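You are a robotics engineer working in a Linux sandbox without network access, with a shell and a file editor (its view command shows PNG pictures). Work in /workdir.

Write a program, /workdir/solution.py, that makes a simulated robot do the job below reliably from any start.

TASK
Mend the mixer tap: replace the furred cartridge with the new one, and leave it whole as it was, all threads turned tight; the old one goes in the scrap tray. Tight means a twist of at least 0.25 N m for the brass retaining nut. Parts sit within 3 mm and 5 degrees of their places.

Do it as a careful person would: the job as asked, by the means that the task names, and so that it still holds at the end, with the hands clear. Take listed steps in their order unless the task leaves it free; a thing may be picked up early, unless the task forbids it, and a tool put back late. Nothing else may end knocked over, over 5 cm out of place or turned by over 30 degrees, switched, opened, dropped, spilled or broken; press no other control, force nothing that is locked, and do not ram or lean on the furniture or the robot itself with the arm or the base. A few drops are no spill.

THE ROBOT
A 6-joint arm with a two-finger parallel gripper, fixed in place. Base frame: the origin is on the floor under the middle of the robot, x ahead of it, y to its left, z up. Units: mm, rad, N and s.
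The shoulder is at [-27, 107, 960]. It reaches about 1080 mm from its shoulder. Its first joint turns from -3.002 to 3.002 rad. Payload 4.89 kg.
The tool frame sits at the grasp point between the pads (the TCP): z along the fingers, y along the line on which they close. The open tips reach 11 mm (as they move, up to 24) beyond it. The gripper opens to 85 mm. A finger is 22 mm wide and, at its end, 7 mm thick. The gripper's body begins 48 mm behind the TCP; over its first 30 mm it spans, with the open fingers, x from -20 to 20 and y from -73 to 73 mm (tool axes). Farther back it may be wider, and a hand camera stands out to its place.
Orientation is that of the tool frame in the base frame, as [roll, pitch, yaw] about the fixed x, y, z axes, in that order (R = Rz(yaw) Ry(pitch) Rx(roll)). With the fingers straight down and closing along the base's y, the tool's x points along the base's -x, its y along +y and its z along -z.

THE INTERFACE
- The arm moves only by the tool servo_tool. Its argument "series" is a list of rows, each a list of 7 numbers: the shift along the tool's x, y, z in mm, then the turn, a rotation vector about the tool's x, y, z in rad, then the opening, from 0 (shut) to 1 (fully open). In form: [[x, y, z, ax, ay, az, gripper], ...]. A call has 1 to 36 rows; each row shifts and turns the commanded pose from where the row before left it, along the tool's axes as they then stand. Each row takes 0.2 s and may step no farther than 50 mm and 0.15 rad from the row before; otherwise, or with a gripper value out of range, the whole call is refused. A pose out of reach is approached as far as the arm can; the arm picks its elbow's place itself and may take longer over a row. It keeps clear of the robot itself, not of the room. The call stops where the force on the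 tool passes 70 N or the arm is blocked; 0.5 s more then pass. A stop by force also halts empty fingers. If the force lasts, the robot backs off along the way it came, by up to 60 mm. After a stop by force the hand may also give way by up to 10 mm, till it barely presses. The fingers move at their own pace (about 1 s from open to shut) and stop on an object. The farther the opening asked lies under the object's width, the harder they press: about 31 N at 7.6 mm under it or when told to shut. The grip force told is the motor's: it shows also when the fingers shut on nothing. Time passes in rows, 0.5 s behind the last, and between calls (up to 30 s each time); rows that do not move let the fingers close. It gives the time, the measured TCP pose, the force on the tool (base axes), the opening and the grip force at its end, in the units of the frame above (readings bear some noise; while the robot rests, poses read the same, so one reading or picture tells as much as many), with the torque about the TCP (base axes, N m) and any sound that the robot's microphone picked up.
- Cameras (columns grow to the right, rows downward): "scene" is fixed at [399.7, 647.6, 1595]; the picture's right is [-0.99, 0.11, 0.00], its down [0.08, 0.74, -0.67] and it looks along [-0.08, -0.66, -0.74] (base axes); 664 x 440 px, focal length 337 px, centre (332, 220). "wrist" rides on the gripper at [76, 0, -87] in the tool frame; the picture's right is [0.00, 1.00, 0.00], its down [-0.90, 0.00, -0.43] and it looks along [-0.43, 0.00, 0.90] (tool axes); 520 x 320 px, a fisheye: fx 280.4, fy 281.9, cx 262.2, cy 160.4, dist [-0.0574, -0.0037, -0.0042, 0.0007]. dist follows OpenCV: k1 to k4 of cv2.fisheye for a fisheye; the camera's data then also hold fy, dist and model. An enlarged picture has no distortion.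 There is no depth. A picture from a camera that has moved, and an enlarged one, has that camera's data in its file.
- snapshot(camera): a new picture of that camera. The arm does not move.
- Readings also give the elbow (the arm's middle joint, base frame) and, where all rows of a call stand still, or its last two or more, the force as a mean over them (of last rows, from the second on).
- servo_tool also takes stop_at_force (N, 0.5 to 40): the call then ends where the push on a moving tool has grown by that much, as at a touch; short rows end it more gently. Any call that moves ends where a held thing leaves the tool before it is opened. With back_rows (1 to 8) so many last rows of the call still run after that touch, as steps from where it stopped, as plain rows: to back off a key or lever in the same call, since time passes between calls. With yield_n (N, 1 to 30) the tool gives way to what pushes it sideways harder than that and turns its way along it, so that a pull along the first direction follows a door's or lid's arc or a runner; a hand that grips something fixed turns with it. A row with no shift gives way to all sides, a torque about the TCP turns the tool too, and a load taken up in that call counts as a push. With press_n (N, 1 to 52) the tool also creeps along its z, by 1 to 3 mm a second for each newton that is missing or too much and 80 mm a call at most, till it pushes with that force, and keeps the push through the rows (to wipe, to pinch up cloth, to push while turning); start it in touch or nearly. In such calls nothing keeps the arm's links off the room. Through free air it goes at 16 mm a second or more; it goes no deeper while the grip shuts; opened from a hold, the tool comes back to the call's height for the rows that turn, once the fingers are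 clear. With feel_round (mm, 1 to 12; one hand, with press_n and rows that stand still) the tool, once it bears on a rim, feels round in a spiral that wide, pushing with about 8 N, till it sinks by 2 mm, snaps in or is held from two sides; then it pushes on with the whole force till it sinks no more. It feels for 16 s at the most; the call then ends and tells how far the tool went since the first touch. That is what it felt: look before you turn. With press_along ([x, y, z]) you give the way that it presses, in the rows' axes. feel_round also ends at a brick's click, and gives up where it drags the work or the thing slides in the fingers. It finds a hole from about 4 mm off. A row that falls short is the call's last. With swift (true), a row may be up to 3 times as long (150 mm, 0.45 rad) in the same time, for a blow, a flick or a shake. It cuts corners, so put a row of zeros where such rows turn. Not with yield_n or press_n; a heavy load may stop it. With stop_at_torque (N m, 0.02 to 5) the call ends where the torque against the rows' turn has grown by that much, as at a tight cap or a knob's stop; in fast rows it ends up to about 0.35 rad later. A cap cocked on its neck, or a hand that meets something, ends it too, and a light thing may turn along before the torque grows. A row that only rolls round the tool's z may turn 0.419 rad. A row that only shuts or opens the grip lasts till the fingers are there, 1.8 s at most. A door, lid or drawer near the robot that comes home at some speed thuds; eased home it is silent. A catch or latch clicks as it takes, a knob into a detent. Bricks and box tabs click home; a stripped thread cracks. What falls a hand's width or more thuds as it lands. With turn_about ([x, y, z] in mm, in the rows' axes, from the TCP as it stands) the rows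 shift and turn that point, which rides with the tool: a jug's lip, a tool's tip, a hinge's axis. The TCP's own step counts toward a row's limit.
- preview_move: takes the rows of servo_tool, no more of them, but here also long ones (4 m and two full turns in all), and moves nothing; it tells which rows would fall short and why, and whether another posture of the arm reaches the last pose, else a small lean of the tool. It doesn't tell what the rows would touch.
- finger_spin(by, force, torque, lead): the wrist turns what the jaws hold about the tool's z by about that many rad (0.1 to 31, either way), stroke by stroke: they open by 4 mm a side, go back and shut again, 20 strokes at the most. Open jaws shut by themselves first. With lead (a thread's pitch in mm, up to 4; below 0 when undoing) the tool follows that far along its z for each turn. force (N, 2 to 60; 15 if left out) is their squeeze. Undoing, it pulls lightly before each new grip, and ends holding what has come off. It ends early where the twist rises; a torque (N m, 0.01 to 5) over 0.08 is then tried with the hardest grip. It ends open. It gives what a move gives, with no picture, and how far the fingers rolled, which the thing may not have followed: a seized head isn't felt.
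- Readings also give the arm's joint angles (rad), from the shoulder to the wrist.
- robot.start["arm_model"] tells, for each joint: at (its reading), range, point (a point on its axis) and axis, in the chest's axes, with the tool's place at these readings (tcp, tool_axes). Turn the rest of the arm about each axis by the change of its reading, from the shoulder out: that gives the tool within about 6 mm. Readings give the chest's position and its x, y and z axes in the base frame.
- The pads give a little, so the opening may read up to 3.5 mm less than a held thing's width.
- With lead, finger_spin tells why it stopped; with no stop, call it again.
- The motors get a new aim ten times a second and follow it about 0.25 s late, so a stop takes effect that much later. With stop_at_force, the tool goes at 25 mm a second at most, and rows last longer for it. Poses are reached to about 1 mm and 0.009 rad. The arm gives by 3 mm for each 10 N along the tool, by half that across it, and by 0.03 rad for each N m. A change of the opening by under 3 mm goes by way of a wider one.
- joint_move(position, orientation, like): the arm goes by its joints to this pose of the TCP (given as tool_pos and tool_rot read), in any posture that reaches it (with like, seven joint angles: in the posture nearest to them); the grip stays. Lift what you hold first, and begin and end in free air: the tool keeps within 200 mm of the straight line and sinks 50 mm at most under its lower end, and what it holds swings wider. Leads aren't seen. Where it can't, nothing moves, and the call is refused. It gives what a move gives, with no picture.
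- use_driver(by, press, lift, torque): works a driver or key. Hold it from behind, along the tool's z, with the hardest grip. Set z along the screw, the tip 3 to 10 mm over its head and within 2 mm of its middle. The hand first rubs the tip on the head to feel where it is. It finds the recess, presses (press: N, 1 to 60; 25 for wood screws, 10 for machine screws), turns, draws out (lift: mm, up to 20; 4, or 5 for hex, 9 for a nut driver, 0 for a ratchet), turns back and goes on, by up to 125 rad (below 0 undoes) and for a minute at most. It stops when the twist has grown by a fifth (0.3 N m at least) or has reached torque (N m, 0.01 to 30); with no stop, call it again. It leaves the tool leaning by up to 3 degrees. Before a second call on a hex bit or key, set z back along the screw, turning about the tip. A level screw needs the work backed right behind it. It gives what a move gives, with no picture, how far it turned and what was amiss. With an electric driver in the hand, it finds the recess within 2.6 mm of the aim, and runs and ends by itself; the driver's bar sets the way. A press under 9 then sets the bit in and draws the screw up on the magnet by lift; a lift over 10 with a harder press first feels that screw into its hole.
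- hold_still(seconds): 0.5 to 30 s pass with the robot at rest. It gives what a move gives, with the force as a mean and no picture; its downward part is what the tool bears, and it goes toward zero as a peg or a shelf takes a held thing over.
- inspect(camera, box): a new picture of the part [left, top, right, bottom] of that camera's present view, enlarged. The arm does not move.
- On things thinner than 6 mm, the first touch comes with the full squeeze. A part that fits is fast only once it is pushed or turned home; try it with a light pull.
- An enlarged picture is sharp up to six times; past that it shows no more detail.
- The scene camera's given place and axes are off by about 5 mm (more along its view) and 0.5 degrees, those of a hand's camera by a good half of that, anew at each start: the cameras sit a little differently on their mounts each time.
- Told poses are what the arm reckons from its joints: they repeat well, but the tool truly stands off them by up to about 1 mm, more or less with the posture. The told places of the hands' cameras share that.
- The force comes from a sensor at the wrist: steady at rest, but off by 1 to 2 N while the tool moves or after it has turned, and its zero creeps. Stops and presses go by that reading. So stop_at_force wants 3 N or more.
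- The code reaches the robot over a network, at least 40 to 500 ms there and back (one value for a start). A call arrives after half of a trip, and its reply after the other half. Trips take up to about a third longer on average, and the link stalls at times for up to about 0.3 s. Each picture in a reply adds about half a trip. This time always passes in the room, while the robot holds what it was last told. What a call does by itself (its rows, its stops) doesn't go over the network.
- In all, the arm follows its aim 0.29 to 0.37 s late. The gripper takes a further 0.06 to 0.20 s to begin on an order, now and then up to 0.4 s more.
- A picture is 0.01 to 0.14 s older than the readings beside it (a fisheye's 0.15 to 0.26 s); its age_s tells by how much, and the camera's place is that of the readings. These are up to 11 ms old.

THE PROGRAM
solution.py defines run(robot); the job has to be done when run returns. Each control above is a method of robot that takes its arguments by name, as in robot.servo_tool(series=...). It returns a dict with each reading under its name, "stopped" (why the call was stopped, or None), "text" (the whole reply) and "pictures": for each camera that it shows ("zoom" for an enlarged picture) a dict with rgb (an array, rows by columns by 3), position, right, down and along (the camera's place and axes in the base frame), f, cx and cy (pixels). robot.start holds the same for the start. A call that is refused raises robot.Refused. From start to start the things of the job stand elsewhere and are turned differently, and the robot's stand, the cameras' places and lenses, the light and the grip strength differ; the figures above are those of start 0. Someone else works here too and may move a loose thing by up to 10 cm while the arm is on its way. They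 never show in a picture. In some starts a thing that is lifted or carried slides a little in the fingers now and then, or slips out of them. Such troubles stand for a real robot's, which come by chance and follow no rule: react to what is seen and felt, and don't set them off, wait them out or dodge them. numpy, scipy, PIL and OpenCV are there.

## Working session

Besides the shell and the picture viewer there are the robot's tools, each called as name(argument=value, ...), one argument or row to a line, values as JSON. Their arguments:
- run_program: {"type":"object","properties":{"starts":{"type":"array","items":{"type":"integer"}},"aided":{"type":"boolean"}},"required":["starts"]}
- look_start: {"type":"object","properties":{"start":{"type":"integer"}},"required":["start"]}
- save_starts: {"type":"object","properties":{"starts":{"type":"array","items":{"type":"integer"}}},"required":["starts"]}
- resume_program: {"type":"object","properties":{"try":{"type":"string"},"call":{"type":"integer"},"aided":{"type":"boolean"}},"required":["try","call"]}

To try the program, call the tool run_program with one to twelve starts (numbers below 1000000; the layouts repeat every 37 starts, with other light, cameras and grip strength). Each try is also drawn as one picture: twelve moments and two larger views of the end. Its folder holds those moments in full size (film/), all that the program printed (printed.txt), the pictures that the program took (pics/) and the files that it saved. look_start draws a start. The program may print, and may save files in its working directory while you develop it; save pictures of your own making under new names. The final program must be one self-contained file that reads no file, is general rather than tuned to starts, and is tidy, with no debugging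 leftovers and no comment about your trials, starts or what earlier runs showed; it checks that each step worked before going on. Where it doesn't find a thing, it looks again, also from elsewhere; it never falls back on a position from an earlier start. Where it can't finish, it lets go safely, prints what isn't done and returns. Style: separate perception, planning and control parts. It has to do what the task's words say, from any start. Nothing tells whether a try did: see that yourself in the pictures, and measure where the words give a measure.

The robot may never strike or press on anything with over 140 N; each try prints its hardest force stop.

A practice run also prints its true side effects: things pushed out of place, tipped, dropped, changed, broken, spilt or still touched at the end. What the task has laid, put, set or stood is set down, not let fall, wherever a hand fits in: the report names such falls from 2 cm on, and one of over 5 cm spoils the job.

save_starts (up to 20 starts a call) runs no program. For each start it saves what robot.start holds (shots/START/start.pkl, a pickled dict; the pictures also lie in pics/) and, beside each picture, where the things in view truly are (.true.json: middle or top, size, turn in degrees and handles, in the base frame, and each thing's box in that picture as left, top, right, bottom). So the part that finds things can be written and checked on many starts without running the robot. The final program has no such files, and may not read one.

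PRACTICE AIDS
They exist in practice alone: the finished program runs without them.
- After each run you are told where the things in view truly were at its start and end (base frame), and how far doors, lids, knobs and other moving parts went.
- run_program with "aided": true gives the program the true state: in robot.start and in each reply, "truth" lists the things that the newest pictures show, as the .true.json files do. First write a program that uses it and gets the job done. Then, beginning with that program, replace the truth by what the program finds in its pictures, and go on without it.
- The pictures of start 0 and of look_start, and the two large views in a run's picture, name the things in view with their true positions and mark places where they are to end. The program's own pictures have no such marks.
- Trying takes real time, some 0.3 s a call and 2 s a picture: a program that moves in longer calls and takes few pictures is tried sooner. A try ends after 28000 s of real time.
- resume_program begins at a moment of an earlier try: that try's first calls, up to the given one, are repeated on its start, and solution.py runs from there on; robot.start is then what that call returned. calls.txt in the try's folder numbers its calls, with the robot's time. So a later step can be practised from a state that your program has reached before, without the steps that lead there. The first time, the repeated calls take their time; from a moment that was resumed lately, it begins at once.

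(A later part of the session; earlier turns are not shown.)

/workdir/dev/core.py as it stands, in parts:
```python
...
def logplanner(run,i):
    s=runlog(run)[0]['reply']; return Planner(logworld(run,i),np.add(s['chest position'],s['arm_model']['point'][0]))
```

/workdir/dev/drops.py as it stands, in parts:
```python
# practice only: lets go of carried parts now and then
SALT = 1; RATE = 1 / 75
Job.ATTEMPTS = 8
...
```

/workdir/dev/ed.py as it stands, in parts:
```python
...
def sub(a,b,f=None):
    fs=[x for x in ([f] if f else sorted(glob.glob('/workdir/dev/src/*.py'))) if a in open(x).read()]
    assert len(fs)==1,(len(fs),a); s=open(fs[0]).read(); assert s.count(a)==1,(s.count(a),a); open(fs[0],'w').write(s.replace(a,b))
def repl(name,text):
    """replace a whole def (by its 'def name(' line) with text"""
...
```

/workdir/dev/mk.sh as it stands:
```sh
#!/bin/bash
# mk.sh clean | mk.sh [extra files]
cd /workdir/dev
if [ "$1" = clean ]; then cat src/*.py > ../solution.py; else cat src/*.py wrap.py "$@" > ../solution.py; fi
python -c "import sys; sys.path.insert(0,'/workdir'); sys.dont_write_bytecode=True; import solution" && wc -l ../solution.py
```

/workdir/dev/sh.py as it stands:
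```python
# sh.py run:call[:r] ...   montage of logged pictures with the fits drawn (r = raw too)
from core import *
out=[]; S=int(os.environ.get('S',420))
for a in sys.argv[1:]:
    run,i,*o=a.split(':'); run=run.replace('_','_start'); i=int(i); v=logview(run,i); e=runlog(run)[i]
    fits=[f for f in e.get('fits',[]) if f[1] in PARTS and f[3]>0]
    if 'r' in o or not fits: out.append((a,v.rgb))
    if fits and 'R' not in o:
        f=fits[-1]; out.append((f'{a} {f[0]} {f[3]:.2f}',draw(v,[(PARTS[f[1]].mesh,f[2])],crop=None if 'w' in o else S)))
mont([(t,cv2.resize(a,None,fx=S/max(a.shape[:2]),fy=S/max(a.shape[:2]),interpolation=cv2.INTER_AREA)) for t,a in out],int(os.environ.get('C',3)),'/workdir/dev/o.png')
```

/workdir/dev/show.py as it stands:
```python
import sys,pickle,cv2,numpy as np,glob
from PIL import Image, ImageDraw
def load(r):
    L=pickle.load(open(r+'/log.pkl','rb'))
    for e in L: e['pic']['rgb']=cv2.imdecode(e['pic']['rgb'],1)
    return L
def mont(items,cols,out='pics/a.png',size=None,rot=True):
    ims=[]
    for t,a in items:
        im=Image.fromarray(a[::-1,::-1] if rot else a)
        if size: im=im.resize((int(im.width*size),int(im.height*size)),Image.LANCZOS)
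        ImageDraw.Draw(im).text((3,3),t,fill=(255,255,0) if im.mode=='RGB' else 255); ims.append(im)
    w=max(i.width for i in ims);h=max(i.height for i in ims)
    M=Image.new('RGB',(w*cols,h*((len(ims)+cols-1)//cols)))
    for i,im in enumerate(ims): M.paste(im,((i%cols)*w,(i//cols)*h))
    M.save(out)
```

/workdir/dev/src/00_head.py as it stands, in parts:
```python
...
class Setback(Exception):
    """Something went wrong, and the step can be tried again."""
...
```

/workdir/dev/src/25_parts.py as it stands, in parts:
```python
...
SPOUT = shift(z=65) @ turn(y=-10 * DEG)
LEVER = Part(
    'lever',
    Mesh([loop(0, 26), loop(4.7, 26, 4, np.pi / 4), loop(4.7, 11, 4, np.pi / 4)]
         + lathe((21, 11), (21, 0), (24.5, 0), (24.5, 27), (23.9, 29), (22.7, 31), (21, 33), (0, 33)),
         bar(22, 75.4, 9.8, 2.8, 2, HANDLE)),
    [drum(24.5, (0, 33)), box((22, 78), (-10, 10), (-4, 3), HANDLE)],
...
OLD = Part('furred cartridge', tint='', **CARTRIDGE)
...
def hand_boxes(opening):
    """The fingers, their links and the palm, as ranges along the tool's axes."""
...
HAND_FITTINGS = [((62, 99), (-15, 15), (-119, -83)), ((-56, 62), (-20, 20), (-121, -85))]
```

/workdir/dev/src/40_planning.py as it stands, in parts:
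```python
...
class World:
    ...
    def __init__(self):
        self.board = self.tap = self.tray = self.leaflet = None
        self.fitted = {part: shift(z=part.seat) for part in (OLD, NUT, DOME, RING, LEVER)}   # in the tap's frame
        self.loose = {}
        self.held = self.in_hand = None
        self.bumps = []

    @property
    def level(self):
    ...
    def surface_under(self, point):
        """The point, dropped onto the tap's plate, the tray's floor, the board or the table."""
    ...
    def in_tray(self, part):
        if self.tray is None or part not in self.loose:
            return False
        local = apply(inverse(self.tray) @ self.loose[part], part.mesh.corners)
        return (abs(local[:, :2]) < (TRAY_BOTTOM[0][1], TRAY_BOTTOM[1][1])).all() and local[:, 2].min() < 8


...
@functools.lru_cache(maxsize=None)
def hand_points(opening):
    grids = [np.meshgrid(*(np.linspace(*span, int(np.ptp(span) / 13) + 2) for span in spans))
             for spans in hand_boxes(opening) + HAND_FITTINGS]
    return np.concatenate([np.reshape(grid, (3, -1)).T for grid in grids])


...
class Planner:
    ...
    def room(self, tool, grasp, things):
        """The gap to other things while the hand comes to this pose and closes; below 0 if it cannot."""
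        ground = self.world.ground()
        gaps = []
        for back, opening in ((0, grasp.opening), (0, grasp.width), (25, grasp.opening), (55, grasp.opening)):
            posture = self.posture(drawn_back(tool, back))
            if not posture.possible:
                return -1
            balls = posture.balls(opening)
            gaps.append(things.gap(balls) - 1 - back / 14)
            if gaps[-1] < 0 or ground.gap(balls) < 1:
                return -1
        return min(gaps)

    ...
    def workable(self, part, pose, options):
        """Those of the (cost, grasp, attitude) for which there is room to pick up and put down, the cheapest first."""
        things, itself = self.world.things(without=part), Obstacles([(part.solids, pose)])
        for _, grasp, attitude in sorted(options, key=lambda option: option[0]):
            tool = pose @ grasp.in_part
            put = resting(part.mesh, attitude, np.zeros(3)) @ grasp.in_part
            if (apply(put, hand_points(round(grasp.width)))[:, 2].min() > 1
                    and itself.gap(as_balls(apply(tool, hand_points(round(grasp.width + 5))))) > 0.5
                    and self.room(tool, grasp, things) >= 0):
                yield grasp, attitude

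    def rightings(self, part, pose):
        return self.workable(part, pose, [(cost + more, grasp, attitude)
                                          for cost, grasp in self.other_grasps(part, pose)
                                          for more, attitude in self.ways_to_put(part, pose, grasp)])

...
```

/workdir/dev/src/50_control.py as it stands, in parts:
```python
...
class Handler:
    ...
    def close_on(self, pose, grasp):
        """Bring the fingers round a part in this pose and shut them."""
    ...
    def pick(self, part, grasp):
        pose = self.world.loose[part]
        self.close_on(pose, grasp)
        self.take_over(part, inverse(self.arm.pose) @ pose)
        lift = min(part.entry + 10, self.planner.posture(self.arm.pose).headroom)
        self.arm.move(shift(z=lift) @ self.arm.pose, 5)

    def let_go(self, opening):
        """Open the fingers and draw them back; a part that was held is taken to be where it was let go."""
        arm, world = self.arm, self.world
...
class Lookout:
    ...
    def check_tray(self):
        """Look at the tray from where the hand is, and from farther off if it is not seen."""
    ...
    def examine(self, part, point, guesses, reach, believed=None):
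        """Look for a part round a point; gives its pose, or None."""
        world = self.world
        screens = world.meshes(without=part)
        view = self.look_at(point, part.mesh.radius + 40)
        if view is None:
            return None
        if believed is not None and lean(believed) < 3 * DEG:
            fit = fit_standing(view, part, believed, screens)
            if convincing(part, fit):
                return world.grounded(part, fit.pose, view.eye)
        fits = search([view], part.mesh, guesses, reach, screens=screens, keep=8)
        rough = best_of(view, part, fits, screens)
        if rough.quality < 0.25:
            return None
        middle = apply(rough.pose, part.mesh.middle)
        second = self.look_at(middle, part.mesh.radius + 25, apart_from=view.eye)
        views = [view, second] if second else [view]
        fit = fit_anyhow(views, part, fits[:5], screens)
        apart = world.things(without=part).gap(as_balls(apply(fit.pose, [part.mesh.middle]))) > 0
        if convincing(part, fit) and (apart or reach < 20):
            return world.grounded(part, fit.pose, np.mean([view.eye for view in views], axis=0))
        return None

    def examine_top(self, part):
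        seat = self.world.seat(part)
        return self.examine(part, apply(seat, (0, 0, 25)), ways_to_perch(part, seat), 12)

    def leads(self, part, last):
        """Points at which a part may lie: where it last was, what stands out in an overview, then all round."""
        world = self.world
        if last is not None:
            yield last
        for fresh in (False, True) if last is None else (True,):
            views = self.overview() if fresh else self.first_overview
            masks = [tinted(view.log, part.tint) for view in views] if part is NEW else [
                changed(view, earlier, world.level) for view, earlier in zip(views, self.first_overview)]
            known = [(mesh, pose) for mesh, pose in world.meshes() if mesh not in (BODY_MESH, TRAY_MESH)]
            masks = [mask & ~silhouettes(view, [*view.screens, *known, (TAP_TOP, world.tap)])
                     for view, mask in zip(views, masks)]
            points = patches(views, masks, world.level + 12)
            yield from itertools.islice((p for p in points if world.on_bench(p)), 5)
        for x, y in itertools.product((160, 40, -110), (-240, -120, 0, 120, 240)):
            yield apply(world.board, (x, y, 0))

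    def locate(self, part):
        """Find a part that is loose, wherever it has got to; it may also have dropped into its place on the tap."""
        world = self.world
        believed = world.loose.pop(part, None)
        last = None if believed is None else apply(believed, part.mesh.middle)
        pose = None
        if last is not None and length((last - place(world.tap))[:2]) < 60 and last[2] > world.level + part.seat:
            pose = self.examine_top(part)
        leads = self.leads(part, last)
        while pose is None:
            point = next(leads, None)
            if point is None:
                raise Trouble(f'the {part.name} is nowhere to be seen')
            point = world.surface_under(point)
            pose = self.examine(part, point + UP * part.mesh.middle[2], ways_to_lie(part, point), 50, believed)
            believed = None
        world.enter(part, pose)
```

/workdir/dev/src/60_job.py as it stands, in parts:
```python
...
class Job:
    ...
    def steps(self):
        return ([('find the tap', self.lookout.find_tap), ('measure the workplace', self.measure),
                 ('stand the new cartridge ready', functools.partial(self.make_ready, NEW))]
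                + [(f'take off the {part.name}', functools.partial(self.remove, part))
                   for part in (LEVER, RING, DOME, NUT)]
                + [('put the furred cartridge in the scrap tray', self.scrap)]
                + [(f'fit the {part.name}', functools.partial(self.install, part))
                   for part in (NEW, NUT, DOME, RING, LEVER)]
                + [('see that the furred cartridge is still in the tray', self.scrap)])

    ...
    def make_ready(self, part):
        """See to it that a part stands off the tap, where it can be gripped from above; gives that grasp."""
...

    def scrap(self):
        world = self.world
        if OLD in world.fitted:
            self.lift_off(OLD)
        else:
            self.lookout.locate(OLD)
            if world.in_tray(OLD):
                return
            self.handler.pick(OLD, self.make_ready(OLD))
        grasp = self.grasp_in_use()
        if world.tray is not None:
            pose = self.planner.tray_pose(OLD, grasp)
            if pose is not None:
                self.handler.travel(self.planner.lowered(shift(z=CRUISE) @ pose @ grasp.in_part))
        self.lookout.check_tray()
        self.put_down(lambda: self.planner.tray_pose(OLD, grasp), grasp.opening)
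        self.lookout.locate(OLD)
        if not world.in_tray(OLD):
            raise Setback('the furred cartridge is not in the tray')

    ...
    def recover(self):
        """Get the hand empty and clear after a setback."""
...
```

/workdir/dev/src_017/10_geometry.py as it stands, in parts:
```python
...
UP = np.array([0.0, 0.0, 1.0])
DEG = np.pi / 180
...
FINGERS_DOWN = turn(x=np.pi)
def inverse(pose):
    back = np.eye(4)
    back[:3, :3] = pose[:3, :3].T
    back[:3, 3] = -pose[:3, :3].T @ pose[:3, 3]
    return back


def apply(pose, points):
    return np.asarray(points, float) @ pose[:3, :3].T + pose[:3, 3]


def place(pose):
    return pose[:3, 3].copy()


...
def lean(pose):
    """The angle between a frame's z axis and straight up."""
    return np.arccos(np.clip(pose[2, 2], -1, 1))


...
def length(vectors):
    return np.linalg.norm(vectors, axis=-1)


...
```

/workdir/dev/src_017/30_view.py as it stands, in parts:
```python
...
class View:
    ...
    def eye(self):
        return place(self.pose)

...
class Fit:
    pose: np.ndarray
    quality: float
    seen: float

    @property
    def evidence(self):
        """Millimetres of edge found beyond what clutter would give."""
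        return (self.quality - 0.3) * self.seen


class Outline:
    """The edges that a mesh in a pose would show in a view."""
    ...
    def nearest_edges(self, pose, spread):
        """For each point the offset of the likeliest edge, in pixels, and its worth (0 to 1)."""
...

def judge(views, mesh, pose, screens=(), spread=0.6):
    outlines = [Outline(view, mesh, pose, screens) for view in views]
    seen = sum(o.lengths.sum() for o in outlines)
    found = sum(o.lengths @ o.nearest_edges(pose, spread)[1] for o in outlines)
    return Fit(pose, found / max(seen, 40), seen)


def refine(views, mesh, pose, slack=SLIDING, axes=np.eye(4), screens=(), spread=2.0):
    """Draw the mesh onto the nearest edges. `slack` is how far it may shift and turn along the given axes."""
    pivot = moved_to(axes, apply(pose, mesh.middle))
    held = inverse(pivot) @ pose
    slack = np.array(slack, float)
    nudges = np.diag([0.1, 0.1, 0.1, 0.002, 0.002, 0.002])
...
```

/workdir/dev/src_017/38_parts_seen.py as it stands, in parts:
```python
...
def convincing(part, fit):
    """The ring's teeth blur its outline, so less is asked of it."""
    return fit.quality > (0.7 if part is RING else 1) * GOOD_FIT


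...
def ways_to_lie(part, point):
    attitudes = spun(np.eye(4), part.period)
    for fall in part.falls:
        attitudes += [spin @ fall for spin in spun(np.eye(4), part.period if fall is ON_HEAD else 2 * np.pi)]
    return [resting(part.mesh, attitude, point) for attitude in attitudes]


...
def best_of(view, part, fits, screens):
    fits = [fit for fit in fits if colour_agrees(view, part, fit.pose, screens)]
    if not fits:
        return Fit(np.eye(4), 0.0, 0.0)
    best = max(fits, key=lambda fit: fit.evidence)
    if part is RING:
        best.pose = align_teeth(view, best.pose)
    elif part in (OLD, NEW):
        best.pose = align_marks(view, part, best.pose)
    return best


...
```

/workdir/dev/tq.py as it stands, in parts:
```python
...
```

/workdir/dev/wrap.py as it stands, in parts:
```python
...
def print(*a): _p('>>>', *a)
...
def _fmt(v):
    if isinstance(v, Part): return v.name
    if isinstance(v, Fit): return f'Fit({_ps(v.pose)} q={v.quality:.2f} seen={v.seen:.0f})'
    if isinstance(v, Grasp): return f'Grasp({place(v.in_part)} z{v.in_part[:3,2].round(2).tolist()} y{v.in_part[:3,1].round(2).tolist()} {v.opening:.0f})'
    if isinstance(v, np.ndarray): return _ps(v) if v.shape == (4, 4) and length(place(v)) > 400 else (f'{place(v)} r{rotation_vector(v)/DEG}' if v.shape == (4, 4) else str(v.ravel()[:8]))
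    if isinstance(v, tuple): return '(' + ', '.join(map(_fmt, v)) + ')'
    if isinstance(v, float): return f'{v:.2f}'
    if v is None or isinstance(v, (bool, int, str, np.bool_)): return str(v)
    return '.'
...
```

```bash
cd /workdir/dev; cat > e2.py <<'E'
from ed import *
sub('''    pose: np.ndarray
    quality: float
    seen: float

    @property
    def evidence(self):
        """Millimetres of edge found beyond what clutter would give."""
        return (self.quality - 0.3) * self.seen
''','''    pose: np.ndarray
    quality: float = 0.0   # the share of the expected edges that was found
    weakest: float = 0.0   # the same for the edges of the direction that fares worst
    seen: float = 0.0      # the length of the expected edges

    @property
    def evidence(self):
        """Millimetres of edge found beyond what clutter would give."""
        return ((self.quality + self.weakest) / 2 - 0.28) * self.seen
''')
repl('judge','''
def judge(views, mesh, pose, screens=(), spread=0.6):
    seen = found = weakest = 0.0
    for view in views:
        o = Outline(view, mesh, pose, screens)
        worth = o.nearest_edges(pose, spread)[1]
        expected, met = (o.normals.T * weights @ o.normals for weights in (o.lengths, o.lengths * worth))
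        seen += np.trace(expected)
        found += np.trace(met)
        weakest += np.trace(expected) * np.linalg.eigvals(np.linalg.solve(expected + np.eye(2), met)).real.min()
    return Fit(pose, found / max(seen, 40), weakest / max(seen, 40), seen)
''')
sub("Fit(np.eye(4), 0.0, 0.0)","Fit(np.eye(4))")
sub("        if convincing(part, fit) and (apart or reach < 20):\n","        if fit.quality > 0.53 and fit.weakest > 0.4 and (apart or reach < 20):\n")
repl('hand_points','''
def hand_points(opening, spacing=13):
    grids = [np.meshgrid(*(np.linspace(*span, int(np.ptp(span) / (spacing if spans[2][1] > 0 else 13)) + 2)
                           for span in spans))
             for spans in hand_boxes(opening) + HAND_FITTINGS]
    return np.concatenate([np.reshape(grid, (3, -1)).T for grid in grids])
''')
sub("hand_points(round(grasp.width + 5))","hand_points(round(grasp.width + 5), 3)")
sub("""            pose = self.examine_top(part)
        leads""","""            pose = self.examine_top(part)
            if pose is None:
                pose = self.examine_surface(part, apply(world.tap @ SPOUT, (55, 0, 7)))
        leads""")
sub("""            point = world.surface_under(point)
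            pose = self.examine(part, point + UP * part.mesh.middle[2], ways_to_lie(part, point), 50, believed)
""","""            pose = self.examine_surface(part, world.surface_under(point), believed)
""")
sub("""    def leads(self""","""    def examine_surface(self, part, point, believed=None):
        return self.examine(part, point + UP * part.mesh.middle[2], ways_to_lie(part, point), 50, believed)

    def leads(self""")
E
python e2.py; sed -i 's/q={v.quality:.2f} seen/q={v.quality:.2f}\/{v.weakest:.2f} seen/' wrap.py; cat > t1.py <<'E'
from core import *
import time
for run,i in (('018_start21',399),('018_start20',52)):
    P=logplanner(run,i); w=P.world
    pose=w.loose[LEVER]; t=time.time()
    for g,att in itertools.islice(P.rightings(LEVER,pose),5): 
        T=pose@g.in_part; print(place(g.in_part),g.in_part[:3,2],g.in_part[:3,1],g.opening,'slope',T[2,1].round(2),'tilt',(lean(T@FINGERS_DOWN)/DEG).round(),'lean',(lean(att)/DEG).round())
    print(time.time()-t)
E
OMP_NUM_THREADS=1 python t1.py; grep -h "regrasp lever" ../runs/018*/trace.txt | cut -c1-170 | sed 's/  */ /g'; S=400 C=4 python sh.py 018_26:202:R 018_26:204:R
```

```text
[-2.16 12.21 16.32] [ 0.17 -0.95 -0.26] [-0.98 -0.17  0.  ] 65 slope 0.0 tilt 17.0 lean 15.0
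[-2.16 12.21 16.32] [ 0.17 -0.95 -0.26] [-0.98 -0.17  0.  ] 65 slope 0.0 tilt 17.0 lean 30.0
[-1.94 10.94  8.42] [ 0.15 -0.85 -0.5 ] [-0.98 -0.17  0.  ] 65 slope 0.0 tilt 32.0 lean 30.0
[-1.94 10.94  8.42] [ 0.15 -0.85 -0.5 ] [0.98 0.17 0.  ] 65 slope -0.0 tilt 32.0 lean 30.0
[-3.   16.96 17.62] [ 0.17 -0.95 -0.26] [-0.98 -0.17  0.  ] 65 slope 0.0 tilt 17.0 lean 15.0
0.5953328609466553
[-2.35 12.17 16.32] [ 0.18 -0.95 -0.26] [-0.98 -0.19  0.  ] 65 slope 0.0 tilt 17.0 lean 15.0
[-2.35 12.17 16.32] [ 0.18 -0.95 -0.26] [-0.98 -0.19  0.  ] 65 slope 0.0 tilt 17.0 lean 30.0
[-2.11 10.91  8.42] [ 0.16 -0.85 -0.5 ] [0.98 0.19 0.  ] 65 slope 0.0 tilt 32.0 lean 30.0
[-2.11 10.91  8.42] [ 0.16 -0.85 -0.5 ] [-0.98 -0.19  0.  ] 65 slope 0.0 tilt 32.0 lean 30.0
[-3.27 16.91 17.62] [ 0.18 -0.95 -0.26] [-0.98 -0.19  0.  ] 65 slope 0.0 tilt 17.0 lean 15.0
0.46405506134033203
 * regrasp lever -> (Grasp([-2.9 15.2 21.9] z[0.16, -0.85, -0.5] y[-0.98, -0.19, 0.0] 65), [ 877. -162.5 748.9] b[ -5. -130. -0.] h-161.0 l0.0) 0.5s
 * regrasp lever -> (Grasp([-2.3 12.2 16.3] z[0.18, -0.95, -0.26] y[-0.98, -0.19, 0.0] 65), [ 877.9 -159.3 755.2] b[ -3.3 -132.9 6.3] h-160.5 l15.0) 0.6s
 * regrasp lever -> (Grasp([-2.7 15.2 21.9] z[0.15, -0.85, -0.5] y[-0.98, -0.17, 0.0] 65), [824.8 305.9 750. ] b[ 5. -130. 0.] h-159.6 l0.0) 0.6s
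 * regrasp lever -> (Grasp([-3.1 15.1 21.9] z[0.18, -0.85, -0.5] y[-0.98, -0.2, 0.0] 65), [824.8 305.9 750. ] b[ 5. -130. 0.] h-161.2 l0.0) 0.7s
 * regrasp lever -> (Grasp([-3.2 15.1 21.9] z[0.18, -0.85, -0.5] y[-0.98, -0.21, 0.0] 65), [824.8 305.9 750. ] b[ 5. -130. 0.] h-161.5 l0.0) 0.5s
 * regrasp lever -> (Grasp([-2.9 15.2 21.9] z[0.16, -0.85, -0.5] y[-0.98, -0.19, 0.0] 65), [824.8 305.9 750. ] b[ 5. -130. 0.] h-160.5 l0.0) 0.6s
 * regrasp lever -> (Grasp([-2.9 15.2 21.9] z[0.16, -0.85, -0.5] y[-0.98, -0.19, 0.0] 65), [824.8 305.9 750. ] b[ 5. -130. 0.] h-160.4 l0.0) 0.7s
 * regrasp lever -> (Grasp([-3.4 15.1 21.9] z[0.19, -0.84, -0.5] y[-0.98, -0.22, 0.0] 65), [824.8 305.9 750. ] b[ 5. -130. 0.] h-162.4 l0.0) 0.8s
 * regrasp lever -> (Grasp([-3.6 14.3 27.7] z[0.17, -0.69, -0.71] y[0.97, 0.24, 0.0] 65), [824.8 305.9 750. ] b[ 5. -130. 0.] h-103.6 l0.0) 0.6s
 * regrasp lever -> (Grasp([ 1.8 -8.9 3.9] z[-0.14, 0.69, 0.71] y[-0.98, -0.2, -0.0] 65), [ 726.8 -238.6 773.5] b[ 48. -170. 24.5] h90.0 l90.0) 1.3s
 * regrasp lever -> (Grasp([ -2.3 -15.3 21.9] z[0.13, 0.86, -0.5] y[0.99, -0.15, 0.0] 65), [ 721.9 -247.8 749. ] b[ 45. -160. 0.] h18.7 l0.0) 0.8s
 * regrasp lever -> (Grasp([-0. -0. 36.8] z[0.0, 0.0, -1.0] y[0.56, 0.83, 0.0] 65), [ 890.6 -191. 748.7] b[ 65. -120. 0.] h-146.2 l0.0) 1.2s
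```

View /workdir/dev/o.png

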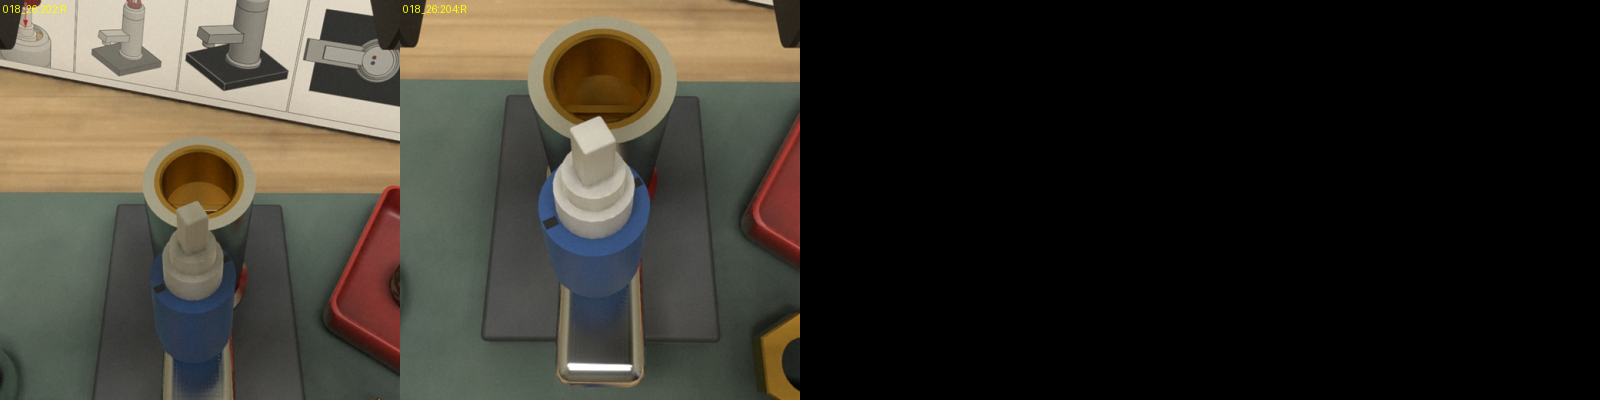

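```bash
cd /workdir/dev; cat > e3.py <<'E'
from ed import *
sub("""        self.bumps = []

    @property""","""        self.bumps = []    # where something unknown was met while putting a part down
        self.misses = []   # the tool poses of grasps that have just failed

    @property""")
sub("""        ground = self.world.ground()
        gaps = []
""","""        for miss in self.world.misses:
            change = inverse(miss) @ tool
            if length(place(change)) < 3 and min(abs(change[1, 1]), change[2, 2]) > np.cos(9 * DEG):
                return -1
        ground = self.world.ground()
        gaps = []
""")
sub("""        pose = self.world.loose[part]
        self.close_on(pose, grasp)
""","""        pose = self.world.loose[part]
        try:
            self.close_on(pose, grasp)
        except Setback:
            self.world.misses.append(pose @ grasp.in_part)
            raise
        self.world.misses = []
""")
sub("""        else:
            self.lookout.locate(OLD)
            if world.in_tray(OLD):
                return
            self.handler.pick(OLD, self.make_ready(OLD))
""","""        else:
            try:
                self.handler.pick(OLD, self.make_ready(OLD))
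            except Setback:
                if not world.in_tray(OLD):
                    raise
                self.recover()
                return
""")
sub("""        self.lookout.locate(OLD)
        if not world.in_tray(OLD):
            raise Setback('the furred cartridge is not in the tray')
""","""        if not self.is_scrapped():
            raise Setback('the furred cartridge is not in the tray')

    def is_scrapped(self):
        self.lookout.locate(OLD)
        if not self.world.in_tray(OLD):
            self.lookout.check_tray()
        return self.world.in_tray(OLD)

    def check_scrap(self):
        if not self.is_scrapped():
            self.scrap()
""")
sub("""    def scrap(self):
""",'''    def scrap(self):
        """Stand the old cartridge in the tray; one that has fallen in is left only if it cannot be gripped."""
''')
sub("is still in the tray', self.scrap)","is still in the tray', self.check_scrap)")
E
python e3.py; sed -i 's/SALT = 1;/SALT = 2;/' drops.py; ./mk.sh drops.py
```

```text
2146 ../solution.py
```

run_program(
  starts=[0,1,2,3,5,6,7,8,13,16,35,36],
  aided=true,
)

```text
start 0: the program ran to its end; ended at 707 s after 331 calls; force stops 0; side effects: none; picture: runs/019_start0/film.png
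truly, at the start (base frame, mm): new cartridge middle [763.0, 234.0, 789.0], turned 28.0 degrees; chrome dome cover middle [830.0, 375.0, 888.0], turned -90.0 degrees; tap lever middle [804.0, 375.0, 923.0], turned -90.0 degrees; scrap tray top [845.0, 180.0, 753.0], turned -90.0 degrees
truly, at the end (base frame, mm): chrome dome cover middle [830.0, 374.0, 888.0], turned 110.0 degrees; tap lever middle [805.0, 375.0, 923.0], turned -92.0 degrees; furred cartridge middle [845.0, 180.0, 793.0], turned -90.0 degrees; scrap tray top [845.0, 180.0, 753.0], turned -90.0 degrees; scrap tray middle [845.0, 180.0, 764.0], turned -90.0 degrees; mixer tap body middle [807.0, 374.0, 812.0], turned -90.0 degrees; tap repair work board middle [805.0, 375.0, 744.0], turned -90.0 degrees; mixer tap leaflet middle [1060.0, 417.0, 873.0], turned -93.0 degrees
The nut was tightened to 0.48 N m.
DROP 256 dome [ 95. 220. 153.]
calls 332 cpu 42

start 1: the program ran to its end; ended at 642 s after 318 calls; force stops 0; side effects: none; picture: runs/019_start1/film.png
truly, at the start (base frame, mm): new cartridge middle [668.0, -337.0, 789.0], turned 128.0 degrees; chrome dome cover middle [852.0, -322.0, 888.0], turned -135.0 degrees; tap lever middle [834.0, -304.0, 923.0], turned -135.0 degrees; scrap tray top [725.0, -470.0, 753.0], turned -135.0 degrees
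truly, at the end (base frame, mm): chrome dome cover middle [853.0, -323.0, 888.0], turned -135.0 degrees; tap lever middle [835.0, -304.0, 923.0], turned -135.0 degrees; furred cartridge middle [725.0, -471.0, 793.0], turned -135.0 degrees; scrap tray top [725.0, -471.0, 753.0], turned -135.0 degrees; scrap tray middle [725.0, -471.0, 764.0], turned -135.0 degrees; mixer tap body middle [836.0, -306.0, 812.0], turned -135.0 degrees; tap repair work board middle [835.0, -304.0, 744.0], turned -135.0 degrees; mixer tap leaflet middle [1073.0, -478.0, 873.0], turned -145.0 degrees
DROP 62 limiter ring [ 75. 189. 127.]
DROP 165 new cartridge [121. 142.  82.]
The nut was tightened to 0.45 N m.
calls 319 cpu 47

start 2: the program ran to its end; ended at 637 s after 313 calls; force stops 0; side effects: none; picture: runs/019_start2/film.png
truly, at the start (base frame, mm): new cartridge middle [654.0, -186.0, 780.0], turned 110.0 degrees; chrome dome cover middle [530.0, -225.0, 888.0], turned -90.0 degrees; tap lever middle [504.0, -225.0, 923.0], turned -90.0 degrees; scrap tray top [545.0, -420.0, 753.0], turned -90.0 degrees; mixer tap body middle [506.0, -225.0, 812.0], turned -90.0 degrees; mixer tap leaflet middle [829.0, -236.0, 873.0], turned -97.0 degrees
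truly, at the end (base frame, mm): chrome dome cover middle [530.0, -225.0, 888.0], turned -90.0 degrees; tap lever middle [505.0, -226.0, 923.0], turned -89.0 degrees; furred cartridge middle [545.0, -421.0, 793.0], turned -91.0 degrees; scrap tray top [545.0, -420.0, 753.0], turned -90.0 degrees; scrap tray middle [545.0, -420.0, 764.0], turned -90.0 degrees; mixer tap body middle [507.0, -225.0, 812.0], turned -90.0 degrees; tap repair work board middle [505.0, -225.0, 744.0], turned -90.0 degrees; mixer tap leaflet middle [829.0, -236.0, 873.0], turned -97.0 degrees
The nut was tightened to 0.46 N m.
calls 314 cpu 36

start 3: the program ran to its end; ended at 717 s after 346 calls; force stops 0; side effects: none; picture: runs/019_start3/film.png
truly, at the start (base frame, mm): new cartridge middle [711.0, -326.0, 789.0], turned -99.0 degrees; chrome dome cover middle [781.0, -251.0, 888.0], turned -135.0 degrees; tap lever middle [763.0, -233.0, 923.0], turned -135.0 degrees; scrap tray top [591.0, -360.0, 753.0], turned -133.0 degrees; scrap tray middle [591.0, -360.0, 764.0], turned -133.0 degrees
truly, at the end (base frame, mm): chrome dome cover middle [781.0, -252.0, 888.0], turned -136.0 degrees; tap lever middle [763.0, -234.0, 923.0], turned -134.0 degrees; furred cartridge middle [589.0, -361.0, 793.0], turned -134.0 degrees; scrap tray top [590.0, -360.0, 753.0], turned -133.0 degrees; scrap tray middle [590.0, -360.0, 764.0], turned -133.0 degrees; mixer tap body middle [764.0, -235.0, 812.0], turned -135.0 degrees; tap repair work board middle [764.0, -233.0, 744.0], turned -135.0 degrees; mixer tap leaflet middle [993.0, -318.0, 873.0], turned -137.0 degrees
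DROP 128 retaining nut [  64. -154.  203.]
DROP 208 retaining nut [ 111. -209.  188.]
The nut was tightened to 0.53 N m.
calls 347 cpu 59

start 5: the program ran to its end; ended at 1271 s after 627 calls; force stops 0; side effects: none; picture: runs/019_start5/film.png
truly, at the start (base frame, mm): new cartridge middle [638.0, 215.0, 758.0], turned -95.0 degrees; chrome dome cover middle [830.0, 375.0, 888.0], turned -90.0 degrees; tap lever middle [804.0, 375.0, 923.0], turned -90.0 degrees; scrap tray top [794.0, 168.0, 753.0], turned -101.0 degrees
truly, at the end (base frame, mm): new cartridge middle [844.0, 348.0, 887.0], turned 78.0 degrees; heat limiter ring middle [843.0, 347.0, 906.0], turned -103.0 degrees; brass retaining nut middle [844.0, 347.0, 885.0], turned -101.0 degrees; chrome dome cover middle [844.0, 347.0, 888.0], turned 153.0 degrees; tap lever middle [744.0, 494.0, 770.0], turned -91.0 degrees; furred cartridge middle [794.0, 167.0, 793.0], turned -90.0 degrees; scrap tray top [794.0, 168.0, 753.0], turned -101.0 degrees; mixer tap body middle [820.0, 352.0, 812.0], turned -102.0 degrees; tap repair work board middle [805.0, 375.0, 744.0], turned -90.0 degrees; mixer tap leaflet middle [1095.0, 375.0, 873.0], turned -86.0 degrees; scrap tray middle [794.0, 168.0, 764.0], turned -101.0 degrees
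DROP 168 furred cartridge [ -0.   0. 197.]
The nut was tightened to 0.49 N m.
DROP 319 dome [ -5. 109. 212.]
DROP 334 dome [ -7. 110. 213.]
Setback (fit the lever): the lever has swung in the fingers.
Setback (fit the lever): the lever met something over the tap.
Setback (fit the lever): the lever met something over the tap.
DROP 463 lever [  65. -119.  208.]
Setback (fit the lever): the lever met something over the tap.
Setback (fit the lever): the lever met something over the tap.
DROP 623 lever [  65. -120.  137.]
Stopped: it went wrong too often. Not done: fit the lever; see that the furred cartridge is still in the tray.
calls 628 cpu 167

start 6: the program ran to its end; ended at 688 s after 320 calls; force stops 0; side effects: none; picture: runs/019_start6/film.png
truly, at the start (base frame, mm): new cartridge middle [605.0, 84.0, 780.0], turned -91.0 degrees; chrome dome cover middle [780.0, 225.0, 888.0], turned -90.0 degrees; tap lever middle [754.0, 225.0, 923.0], turned -90.0 degrees; scrap tray top [754.0, 21.0, 753.0], turned 15.0 degrees
truly, at the end (base frame, mm): chrome dome cover middle [779.0, 225.0, 888.0], turned -90.0 degrees; tap lever middle [754.0, 226.0, 923.0], turned -91.0 degrees; furred cartridge middle [754.0, 21.0, 793.0], turned -91.0 degrees; scrap tray top [754.0, 21.0, 753.0], turned 15.0 degrees; scrap tray middle [754.0, 21.0, 764.0], turned 15.0 degrees; mixer tap body middle [756.0, 225.0, 812.0], turned -90.0 degrees; tap repair work board middle [755.0, 225.0, 744.0], turned -90.0 degrees; mixer tap leaflet middle [1033.0, 289.0, 873.0], turned -73.0 degrees
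DROP 75 dome [ -0.   0. 180.]
DROP 146 retaining nut [ 45. 110.  94.]
The nut was tightened to 0.66 N m.
calls 321 cpu 48

start 7: the program ran to its end; ended at 637 s after 322 calls; force stops 0; side effects: none; picture: runs/019_start7/film.png
truly, at the start (base frame, mm): new cartridge middle [670.0, -367.0, 789.0], turned -31.0 degrees; chrome dome cover middle [817.0, -357.0, 888.0], turned -135.0 degrees; tap lever middle [799.0, -339.0, 923.0], turned -135.0 degrees; scrap tray top [630.0, -466.0, 753.0], turned -144.0 degrees
truly, at the end (base frame, mm): chrome dome cover middle [824.0, -361.0, 888.0], turned -130.0 degrees; tap lever middle [806.0, -343.0, 923.0], turned -135.0 degrees; furred cartridge middle [631.0, -465.0, 793.0], turned -135.0 degrees; scrap tray top [631.0, -466.0, 753.0], turned -144.0 degrees; scrap tray middle [631.0, -466.0, 764.0], turned -144.0 degrees; mixer tap body middle [807.0, -345.0, 812.0], turned -135.0 degrees; tap repair work board middle [800.0, -339.0, 744.0], turned -135.0 degrees; mixer tap leaflet middle [961.0, -592.0, 873.0], turned -134.0 degrees
The nut was tightened to 0.57 N m.
calls 323 cpu 37

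start 8: the program ran to its end; ended at 887 s after 435 calls; force stops 0; side effects: none; picture: runs/019_start8/film.png
truly, at the start (base frame, mm): new cartridge middle [588.0, -324.0, 789.0], turned 163.0 degrees; chrome dome cover middle [746.0, -286.0, 888.0], turned -135.0 degrees; tap lever middle [728.0, -268.0, 923.0], turned -135.0 degrees; scrap tray top [619.0, -435.0, 753.0], turned -135.0 degrees
truly, at the end (base frame, mm): chrome dome cover middle [747.0, -285.0, 888.0], turned -135.0 degrees; tap lever middle [729.0, -267.0, 923.0], turned -135.0 degrees; furred cartridge middle [620.0, -434.0, 793.0], turned -134.0 degrees; scrap tray top [619.0, -434.0, 753.0], turned -135.0 degrees; scrap tray middle [619.0, -434.0, 764.0], turned -135.0 degrees; mixer tap body middle [730.0, -269.0, 812.0], turned -135.0 degrees; tap repair work board middle [729.0, -268.0, 744.0], turned -135.0 degrees; mixer tap leaflet middle [941.0, -392.0, 873.0], turned -139.0 degrees
DROP 148 furred cartridge [  0.  -1. 181.]
DROP 197 new cartridge [ -1.  -2. 197.]
DROP 223 new cartridge [ 52.  76. 184.]
The nut was tightened to 0.47 N m.
DROP 371 limiter ring [  -2. -136.  203.]
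calls 436 cpu 100

start 13: the program ran to its end; ended at 901 s after 371 calls; force stops 0; side effects: none; picture: runs/019_start13/film.png
truly, at the start (base frame, mm): new cartridge middle [824.0, 294.0, 758.0], turned 73.0 degrees; chrome dome cover middle [680.0, 325.0, 888.0], turned -90.0 degrees; tap lever middle [654.0, 325.0, 923.0], turned -90.0 degrees; scrap tray top [705.0, 181.0, 753.0], turned -101.0 degrees
truly, at the end (base frame, mm): chrome dome cover middle [679.0, 325.0, 888.0], turned 87.0 degrees; tap lever middle [653.0, 325.0, 923.0], turned -90.0 degrees; furred cartridge middle [704.0, 181.0, 793.0], turned -89.0 degrees; scrap tray top [705.0, 181.0, 753.0], turned -101.0 degrees; scrap tray middle [705.0, 181.0, 764.0], turned -101.0 degrees; mixer tap body middle [655.0, 325.0, 812.0], turned -90.0 degrees; tap repair work board middle [655.0, 325.0, 744.0], turned -90.0 degrees; mixer tap leaflet middle [939.0, 422.0, 873.0], turned -82.0 degrees
DROP 56 new cartridge [  15. -160.  139.]
The nut was tightened to 0.44 N m.
DROP 301 dome [   6. -210.   49.]
calls 372 cpu 52

start 16: the program ran to its end; ended at 644 s after 346 calls; force stops 0; side effects: none; picture: runs/019_start16/film.png
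truly, at the start (base frame, mm): new cartridge middle [651.0, 213.0, 757.0], turned 95.0 degrees; chrome dome cover middle [830.0, 375.0, 888.0], turned -90.0 degrees; tap lever middle [804.0, 375.0, 923.0], turned -90.0 degrees; scrap tray top [845.0, 180.0, 753.0], turned -90.0 degrees
truly, at the end (base frame, mm): chrome dome cover middle [834.0, 376.0, 888.0], turned -91.0 degrees; tap lever middle [809.0, 376.0, 923.0], turned -91.0 degrees; furred cartridge middle [846.0, 180.0, 793.0], turned -91.0 degrees; scrap tray top [846.0, 180.0, 753.0], turned -90.0 degrees; scrap tray middle [846.0, 180.0, 764.0], turned -90.0 degrees; mixer tap body middle [811.0, 376.0, 812.0], turned -90.0 degrees; tap repair work board middle [806.0, 375.0, 744.0], turned -90.0 degrees; mixer tap leaflet middle [1124.0, 390.0, 873.0], turned -99.0 degrees
The nut was tightened to 0.56 N m.
calls 347 cpu 37

start 35: the program ran to its end; ended at 681 s after 337 calls; force stops 0; side effects: none; picture: runs/019_start35/film.png
truly, at the start (base frame, mm): new cartridge middle [509.0, -352.0, 780.0], turned 18.0 degrees; chrome dome cover middle [781.0, -322.0, 888.0], turned -135.0 degrees; tap lever middle [763.0, -304.0, 923.0], turned -135.0 degrees; scrap tray top [641.0, -368.0, 753.0], turned 135.0 degrees
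truly, at the end (base frame, mm): chrome dome cover middle [783.0, -322.0, 888.0], turned -135.0 degrees; tap lever middle [765.0, -304.0, 923.0], turned -135.0 degrees; furred cartridge middle [639.0, -366.0, 793.0], turned -134.0 degrees; scrap tray top [642.0, -369.0, 753.0], turned 135.0 degrees; scrap tray middle [642.0, -369.0, 764.0], turned 135.0 degrees; mixer tap body middle [766.0, -306.0, 812.0], turned -135.0 degrees; tap repair work board middle [764.0, -304.0, 744.0], turned -135.0 degrees; mixer tap leaflet middle [918.0, -629.0, 873.0], turned -124.0 degrees
DROP 41 lever [ -1.  -0. 218.]
DROP 181 new cartridge [169. 215.  83.]
The nut was tightened to 0.45 N m.
calls 338 cpu 59

start 36: the program ran to its end; ended at 624 s after 330 calls; force stops 0; side effects: none; picture: runs/019_start36/film.png
truly, at the start (base frame, mm): new cartridge middle [729.0, -226.0, 780.0], turned -16.0 degrees; chrome dome cover middle [852.0, -321.0, 888.0], turned -135.0 degrees; tap lever middle [834.0, -303.0, 923.0], turned -135.0 degrees; scrap tray top [741.0, -407.0, 753.0], turned -154.0 degrees
truly, at the end (base frame, mm): chrome dome cover middle [851.0, -320.0, 888.0], turned 5.0 degrees; tap lever middle [833.0, -302.0, 923.0], turned -135.0 degrees; furred cartridge middle [740.0, -407.0, 793.0], turned -135.0 degrees; scrap tray top [741.0, -406.0, 753.0], turned -154.0 degrees; scrap tray middle [741.0, -406.0, 764.0], turned -154.0 degrees; mixer tap body middle [834.0, -303.0, 812.0], turned -135.0 degrees; tap repair work board middle [834.0, -303.0, 744.0], turned -135.0 degrees; mixer tap leaflet middle [987.0, -463.0, 873.0], turned -136.0 degrees; parcel work board middle [891.0, -360.0, 602.0], turned -135.0 degrees
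DROP 59 limiter ring [ 95. 230. 185.]
The nut was tightened to 0.47 N m.
DROP 258 dome [  75. -210.   53.]
calls 331 cpu 45
```

```bash
cd /workdir/dev; for r in 7 16 5; do echo == $r; awk '/^\[[0-9]+\]/{n=$1} /\* fit_tap/{print n,$0} />>> (Done|Set|DROP)/{print}' ../runs/019_start$r/trace.txt | sed -e 's/  */ /g' -e 's/\* fit_tap -> Fit(\[[^]]*\]//' -e 's/seen.*//' | tail -n +8 | cut -c1-100 | tr '\n' '|' ; echo; done; python tq.py 019
```

```text
== 7
>>> Done: take off the limiter ring.|[70]  b[-1.1 -0.6 -0.4] h-0.2 l0.3 q=0.75/0.71 |>>> Done: take off the dome.|[89]  b[-1.2 -1. 0.1] h-0.1 l0.2 q=0.79/0.78 |>>> Done: take off the retaining nut.|[140]  b[-2.8 -1.8 0.2] h0.4 l0.3 q=0.81/0.80 |>>> Done: put the furred cartridge in the scrap tray.|[177]  b[-3. -2. -0.1] h0.3 l0.2 q=0.82/0.81 |>>> Done: fit the new cartridge.|[198]  b[-2.7 -1.6 0.1] h0.3 l0.2 q=0.77/0.76 |[250]  b[-9.1 -2.7 -0.4] h0.1 l0.2 q=0.72/0.65 |>>> Done: fit the retaining nut.|[271]  b[-9.5 -2.6 0. ] h0.0 l0.2 q=0.76/0.74 |>>> Done: fit the dome.|[293]  b[-9.4 -2.4 0.1] h0.0 l0.2 q=0.77/0.70 |>>> Done: fit the limiter ring.|[319]  b[-9.5 -2.3 -0.3] h0.2 l0.2 q=0.87/0.79 |>>> Done: fit the lever.|>>> Done: see that the furred cartridge is still in the tray.|
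== 16
>>> Done: take off the limiter ring.|[87]  b[-2.5 0.6 -0.6] h-0.4 l0.3 q=0.74/0.72 |>>> Done: take off the dome.|[104]  b[-2.3 0.4 -0.2] h-0.4 l0.3 q=0.76/0.75 |>>> Done: take off the retaining nut.|[153]  b[-4.2 0.1 -0.2] h-0.3 l0.3 q=0.78/0.78 |>>> Done: put the furred cartridge in the scrap tray.|[191]  b[-4.2 0.1 0.1] h-0.4 l0.3 q=0.79/0.79 |>>> Done: fit the new cartridge.|[217]  b[-4.1 0.2 -0.1] h-0.5 l0.2 q=0.74/0.69 |[268]  b[-6.2 0.2 -0.1] h-0.6 l0.2 q=0.75/0.72 |>>> Done: fit the retaining nut.|[289]  b[-6.3 -0. -0.3] h-0.6 l0.2 q=0.72/0.66 |>>> Done: fit the dome.|[309]  b[-6.4 0.1 -0.2] h-0.7 l0.2 q=0.76/0.70 |>>> Done: fit the limiter ring.|[343]  b[-7. -0.1 -0.1] h-0.2 l0.2 q=0.84/0.73 |>>> Done: fit the lever.|>>> Done: see that the furred cartridge is still in the tray.|
== 5
>>> Done: take off the limiter ring.|[88]  b[0.2 0.4 0.1] h-0.1 l0.1 q=0.76/0.74 |>>> Done: take off the dome.|[108]  b[0.2 0. 0. ] h-0.0 l0.1 q=0.77/0.76 |>>> Done: take off the retaining nut.|[162]  b[-0.1 0.5 0.4] h-0.0 l0.1 q=0.80/0.79 |>>> DROP 168 furred cartridge [ -0. 0. 197.]|>>> Setback (put the furred cartridge in the scrap tray): the part has slipped from the fingers.|[177]  b[ 0.3 -0. -0.2] h0.0 l0.1 q=0.80/0.79 |>>> Done: put the furred cartridge in the scrap tray.|[229]  b[ 0.1 0.2 -0.2] h-0.1 l0.1 q=0.82/0.80 |>>> Done: fit the new cartridge.|[257]  b[ 0.3 0.4 -0.1] h-0.0 l0.2 q=0.77/0.76 |[307]  b[ 0.2 0.3 -0. ] h-0.2 l0.2 q=0.78/0.75 |>>> Done: fit the retaining nut.|>>> DROP 319 dome [ -5. 109. 212.]|>>> Setback (fit the dome): the part has slipped from the fingers.|>>> DROP 334 dome [ -7. 110. 213.]|>>> Setback (fit the dome): the part has slipped from the fingers.|[362]  b[-0. 0.2 -0.1] h-0.3 l0.2 q=0.76/0.73 |>>> Done: fit the dome.|[385]  b[0. 0.4 0.1] h-0.2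 l0.2 q=0.77/0.71 |>>> Done: fit the limiter ring.|>>> Setback (fit the lever): the lever has swung in the fingers.|>>> Setback (fit the lever): the lever met something over the tap.|>>> Setback (fit the lever): the lever met something over the tap.|>>> DROP 463 lever [ 65. -119. 208.]|>>> Setback (fit the lever): the part has slipped from the fingers.|>>> Setback (fit the lever): the part has slipped from the fingers.|>>> Setback (fit the lever): the lever met something over the tap.|>>> Setback (fit the lever): the lever met something over the tap.|>>> DROP 623 lever [ 65. -120. 137.]|>>> Setback (fit the lever): the part has slipped from the fingers.|
019_0 nut 0.0 L0.3:0.05@-0.39 L0.18:-0.12@0.17 op0.00 0.00 gr-0.08@0.14 0.17 0.13 0.26 0.22 0.37 0.24 0.48
019_1 nut 0.0 L0.3:-0.08@-0.43 L0.18:-0.30@0.16 op-0.05 -0.05 gr-0.20@0.12 0.07 0.25 0.32 0.35 0.40
019_13 nut 1.0 L0.3:0.11@-0.39 L0.18:-0.14@0.15 op0.02 0.02 se0.02 gr-0.03@0.11 0.09 0.10 0.13 0.18 0.19 0.43 0.46
019_16 nut -1.0 L0.3:0.02@-0.38 L0.18:-0.24@0.19 op-0.01 -0.01 gr-0.11@0.15 0.18 0.09 0.15 0.34 0.41 0.28 0.55
019_2 nut 2.0 L0.3:0.01@-0.34 L0.18:-0.24@0.23 op-0.01 0.00 gr-0.09@0.19 0.16 -0.04 -0.05 0.18 0.46
019_3 nut 1.0 L0.3:0.01@-0.40 L0.18:-0.18@0.14 op0.02 0.01 gr-0.06@0.10 0.19 0.17 0.20 0.07 0.31 0.23 0.54
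019_35 nut 2.0 L0.3:0.16@-0.49 L0.18:-0.10@0.06 op0.05 0.03 gr-0.01@0.02 0.09 0.14 0.27 0.28 0.44 0.48
019_36 nut 1.0 L0.3:0.12@-0.43 L0.18:-0.10@0.11 op0.04 0.03 gr-0.01@0.07 0.17 0.06 0.28 0.29 0.41 0.40 0.50
019_5 nut -11.0 L0.3:0.06@-0.39 L0.18:-0.12@0.16 op0.02 0.01 se0.01 gr-0.04@0.12 0.15 0.22 0.23 0.31 0.33 0.31 0.50
019_6 nut -1.0 L0.3:0.00@-0.56 L0.18:-0.12@0.02 op-0.01 -0.02 gr-0.09@-0.02 0.18 0.25 0.17 0.33 0.27 0.28 0.33 0.64
019_7 nut 0.0 L0.3:0.14@-0.50 L0.18:-0.14@0.05 op0.04 0.05 se0.04 se0.04 se0.04 gr-0.02@0.01 0.07 0.16 0.23 0.30 0.40 0.38 0.38 0.61
019_8 nut 0.0 L0.3:0.10@-0.47 L0.18:-0.21@0.09 op0.01 0.02 gr-0.06@0.06 0.20 0.07 0.28 0.30 0.25 0.29 0.49
```

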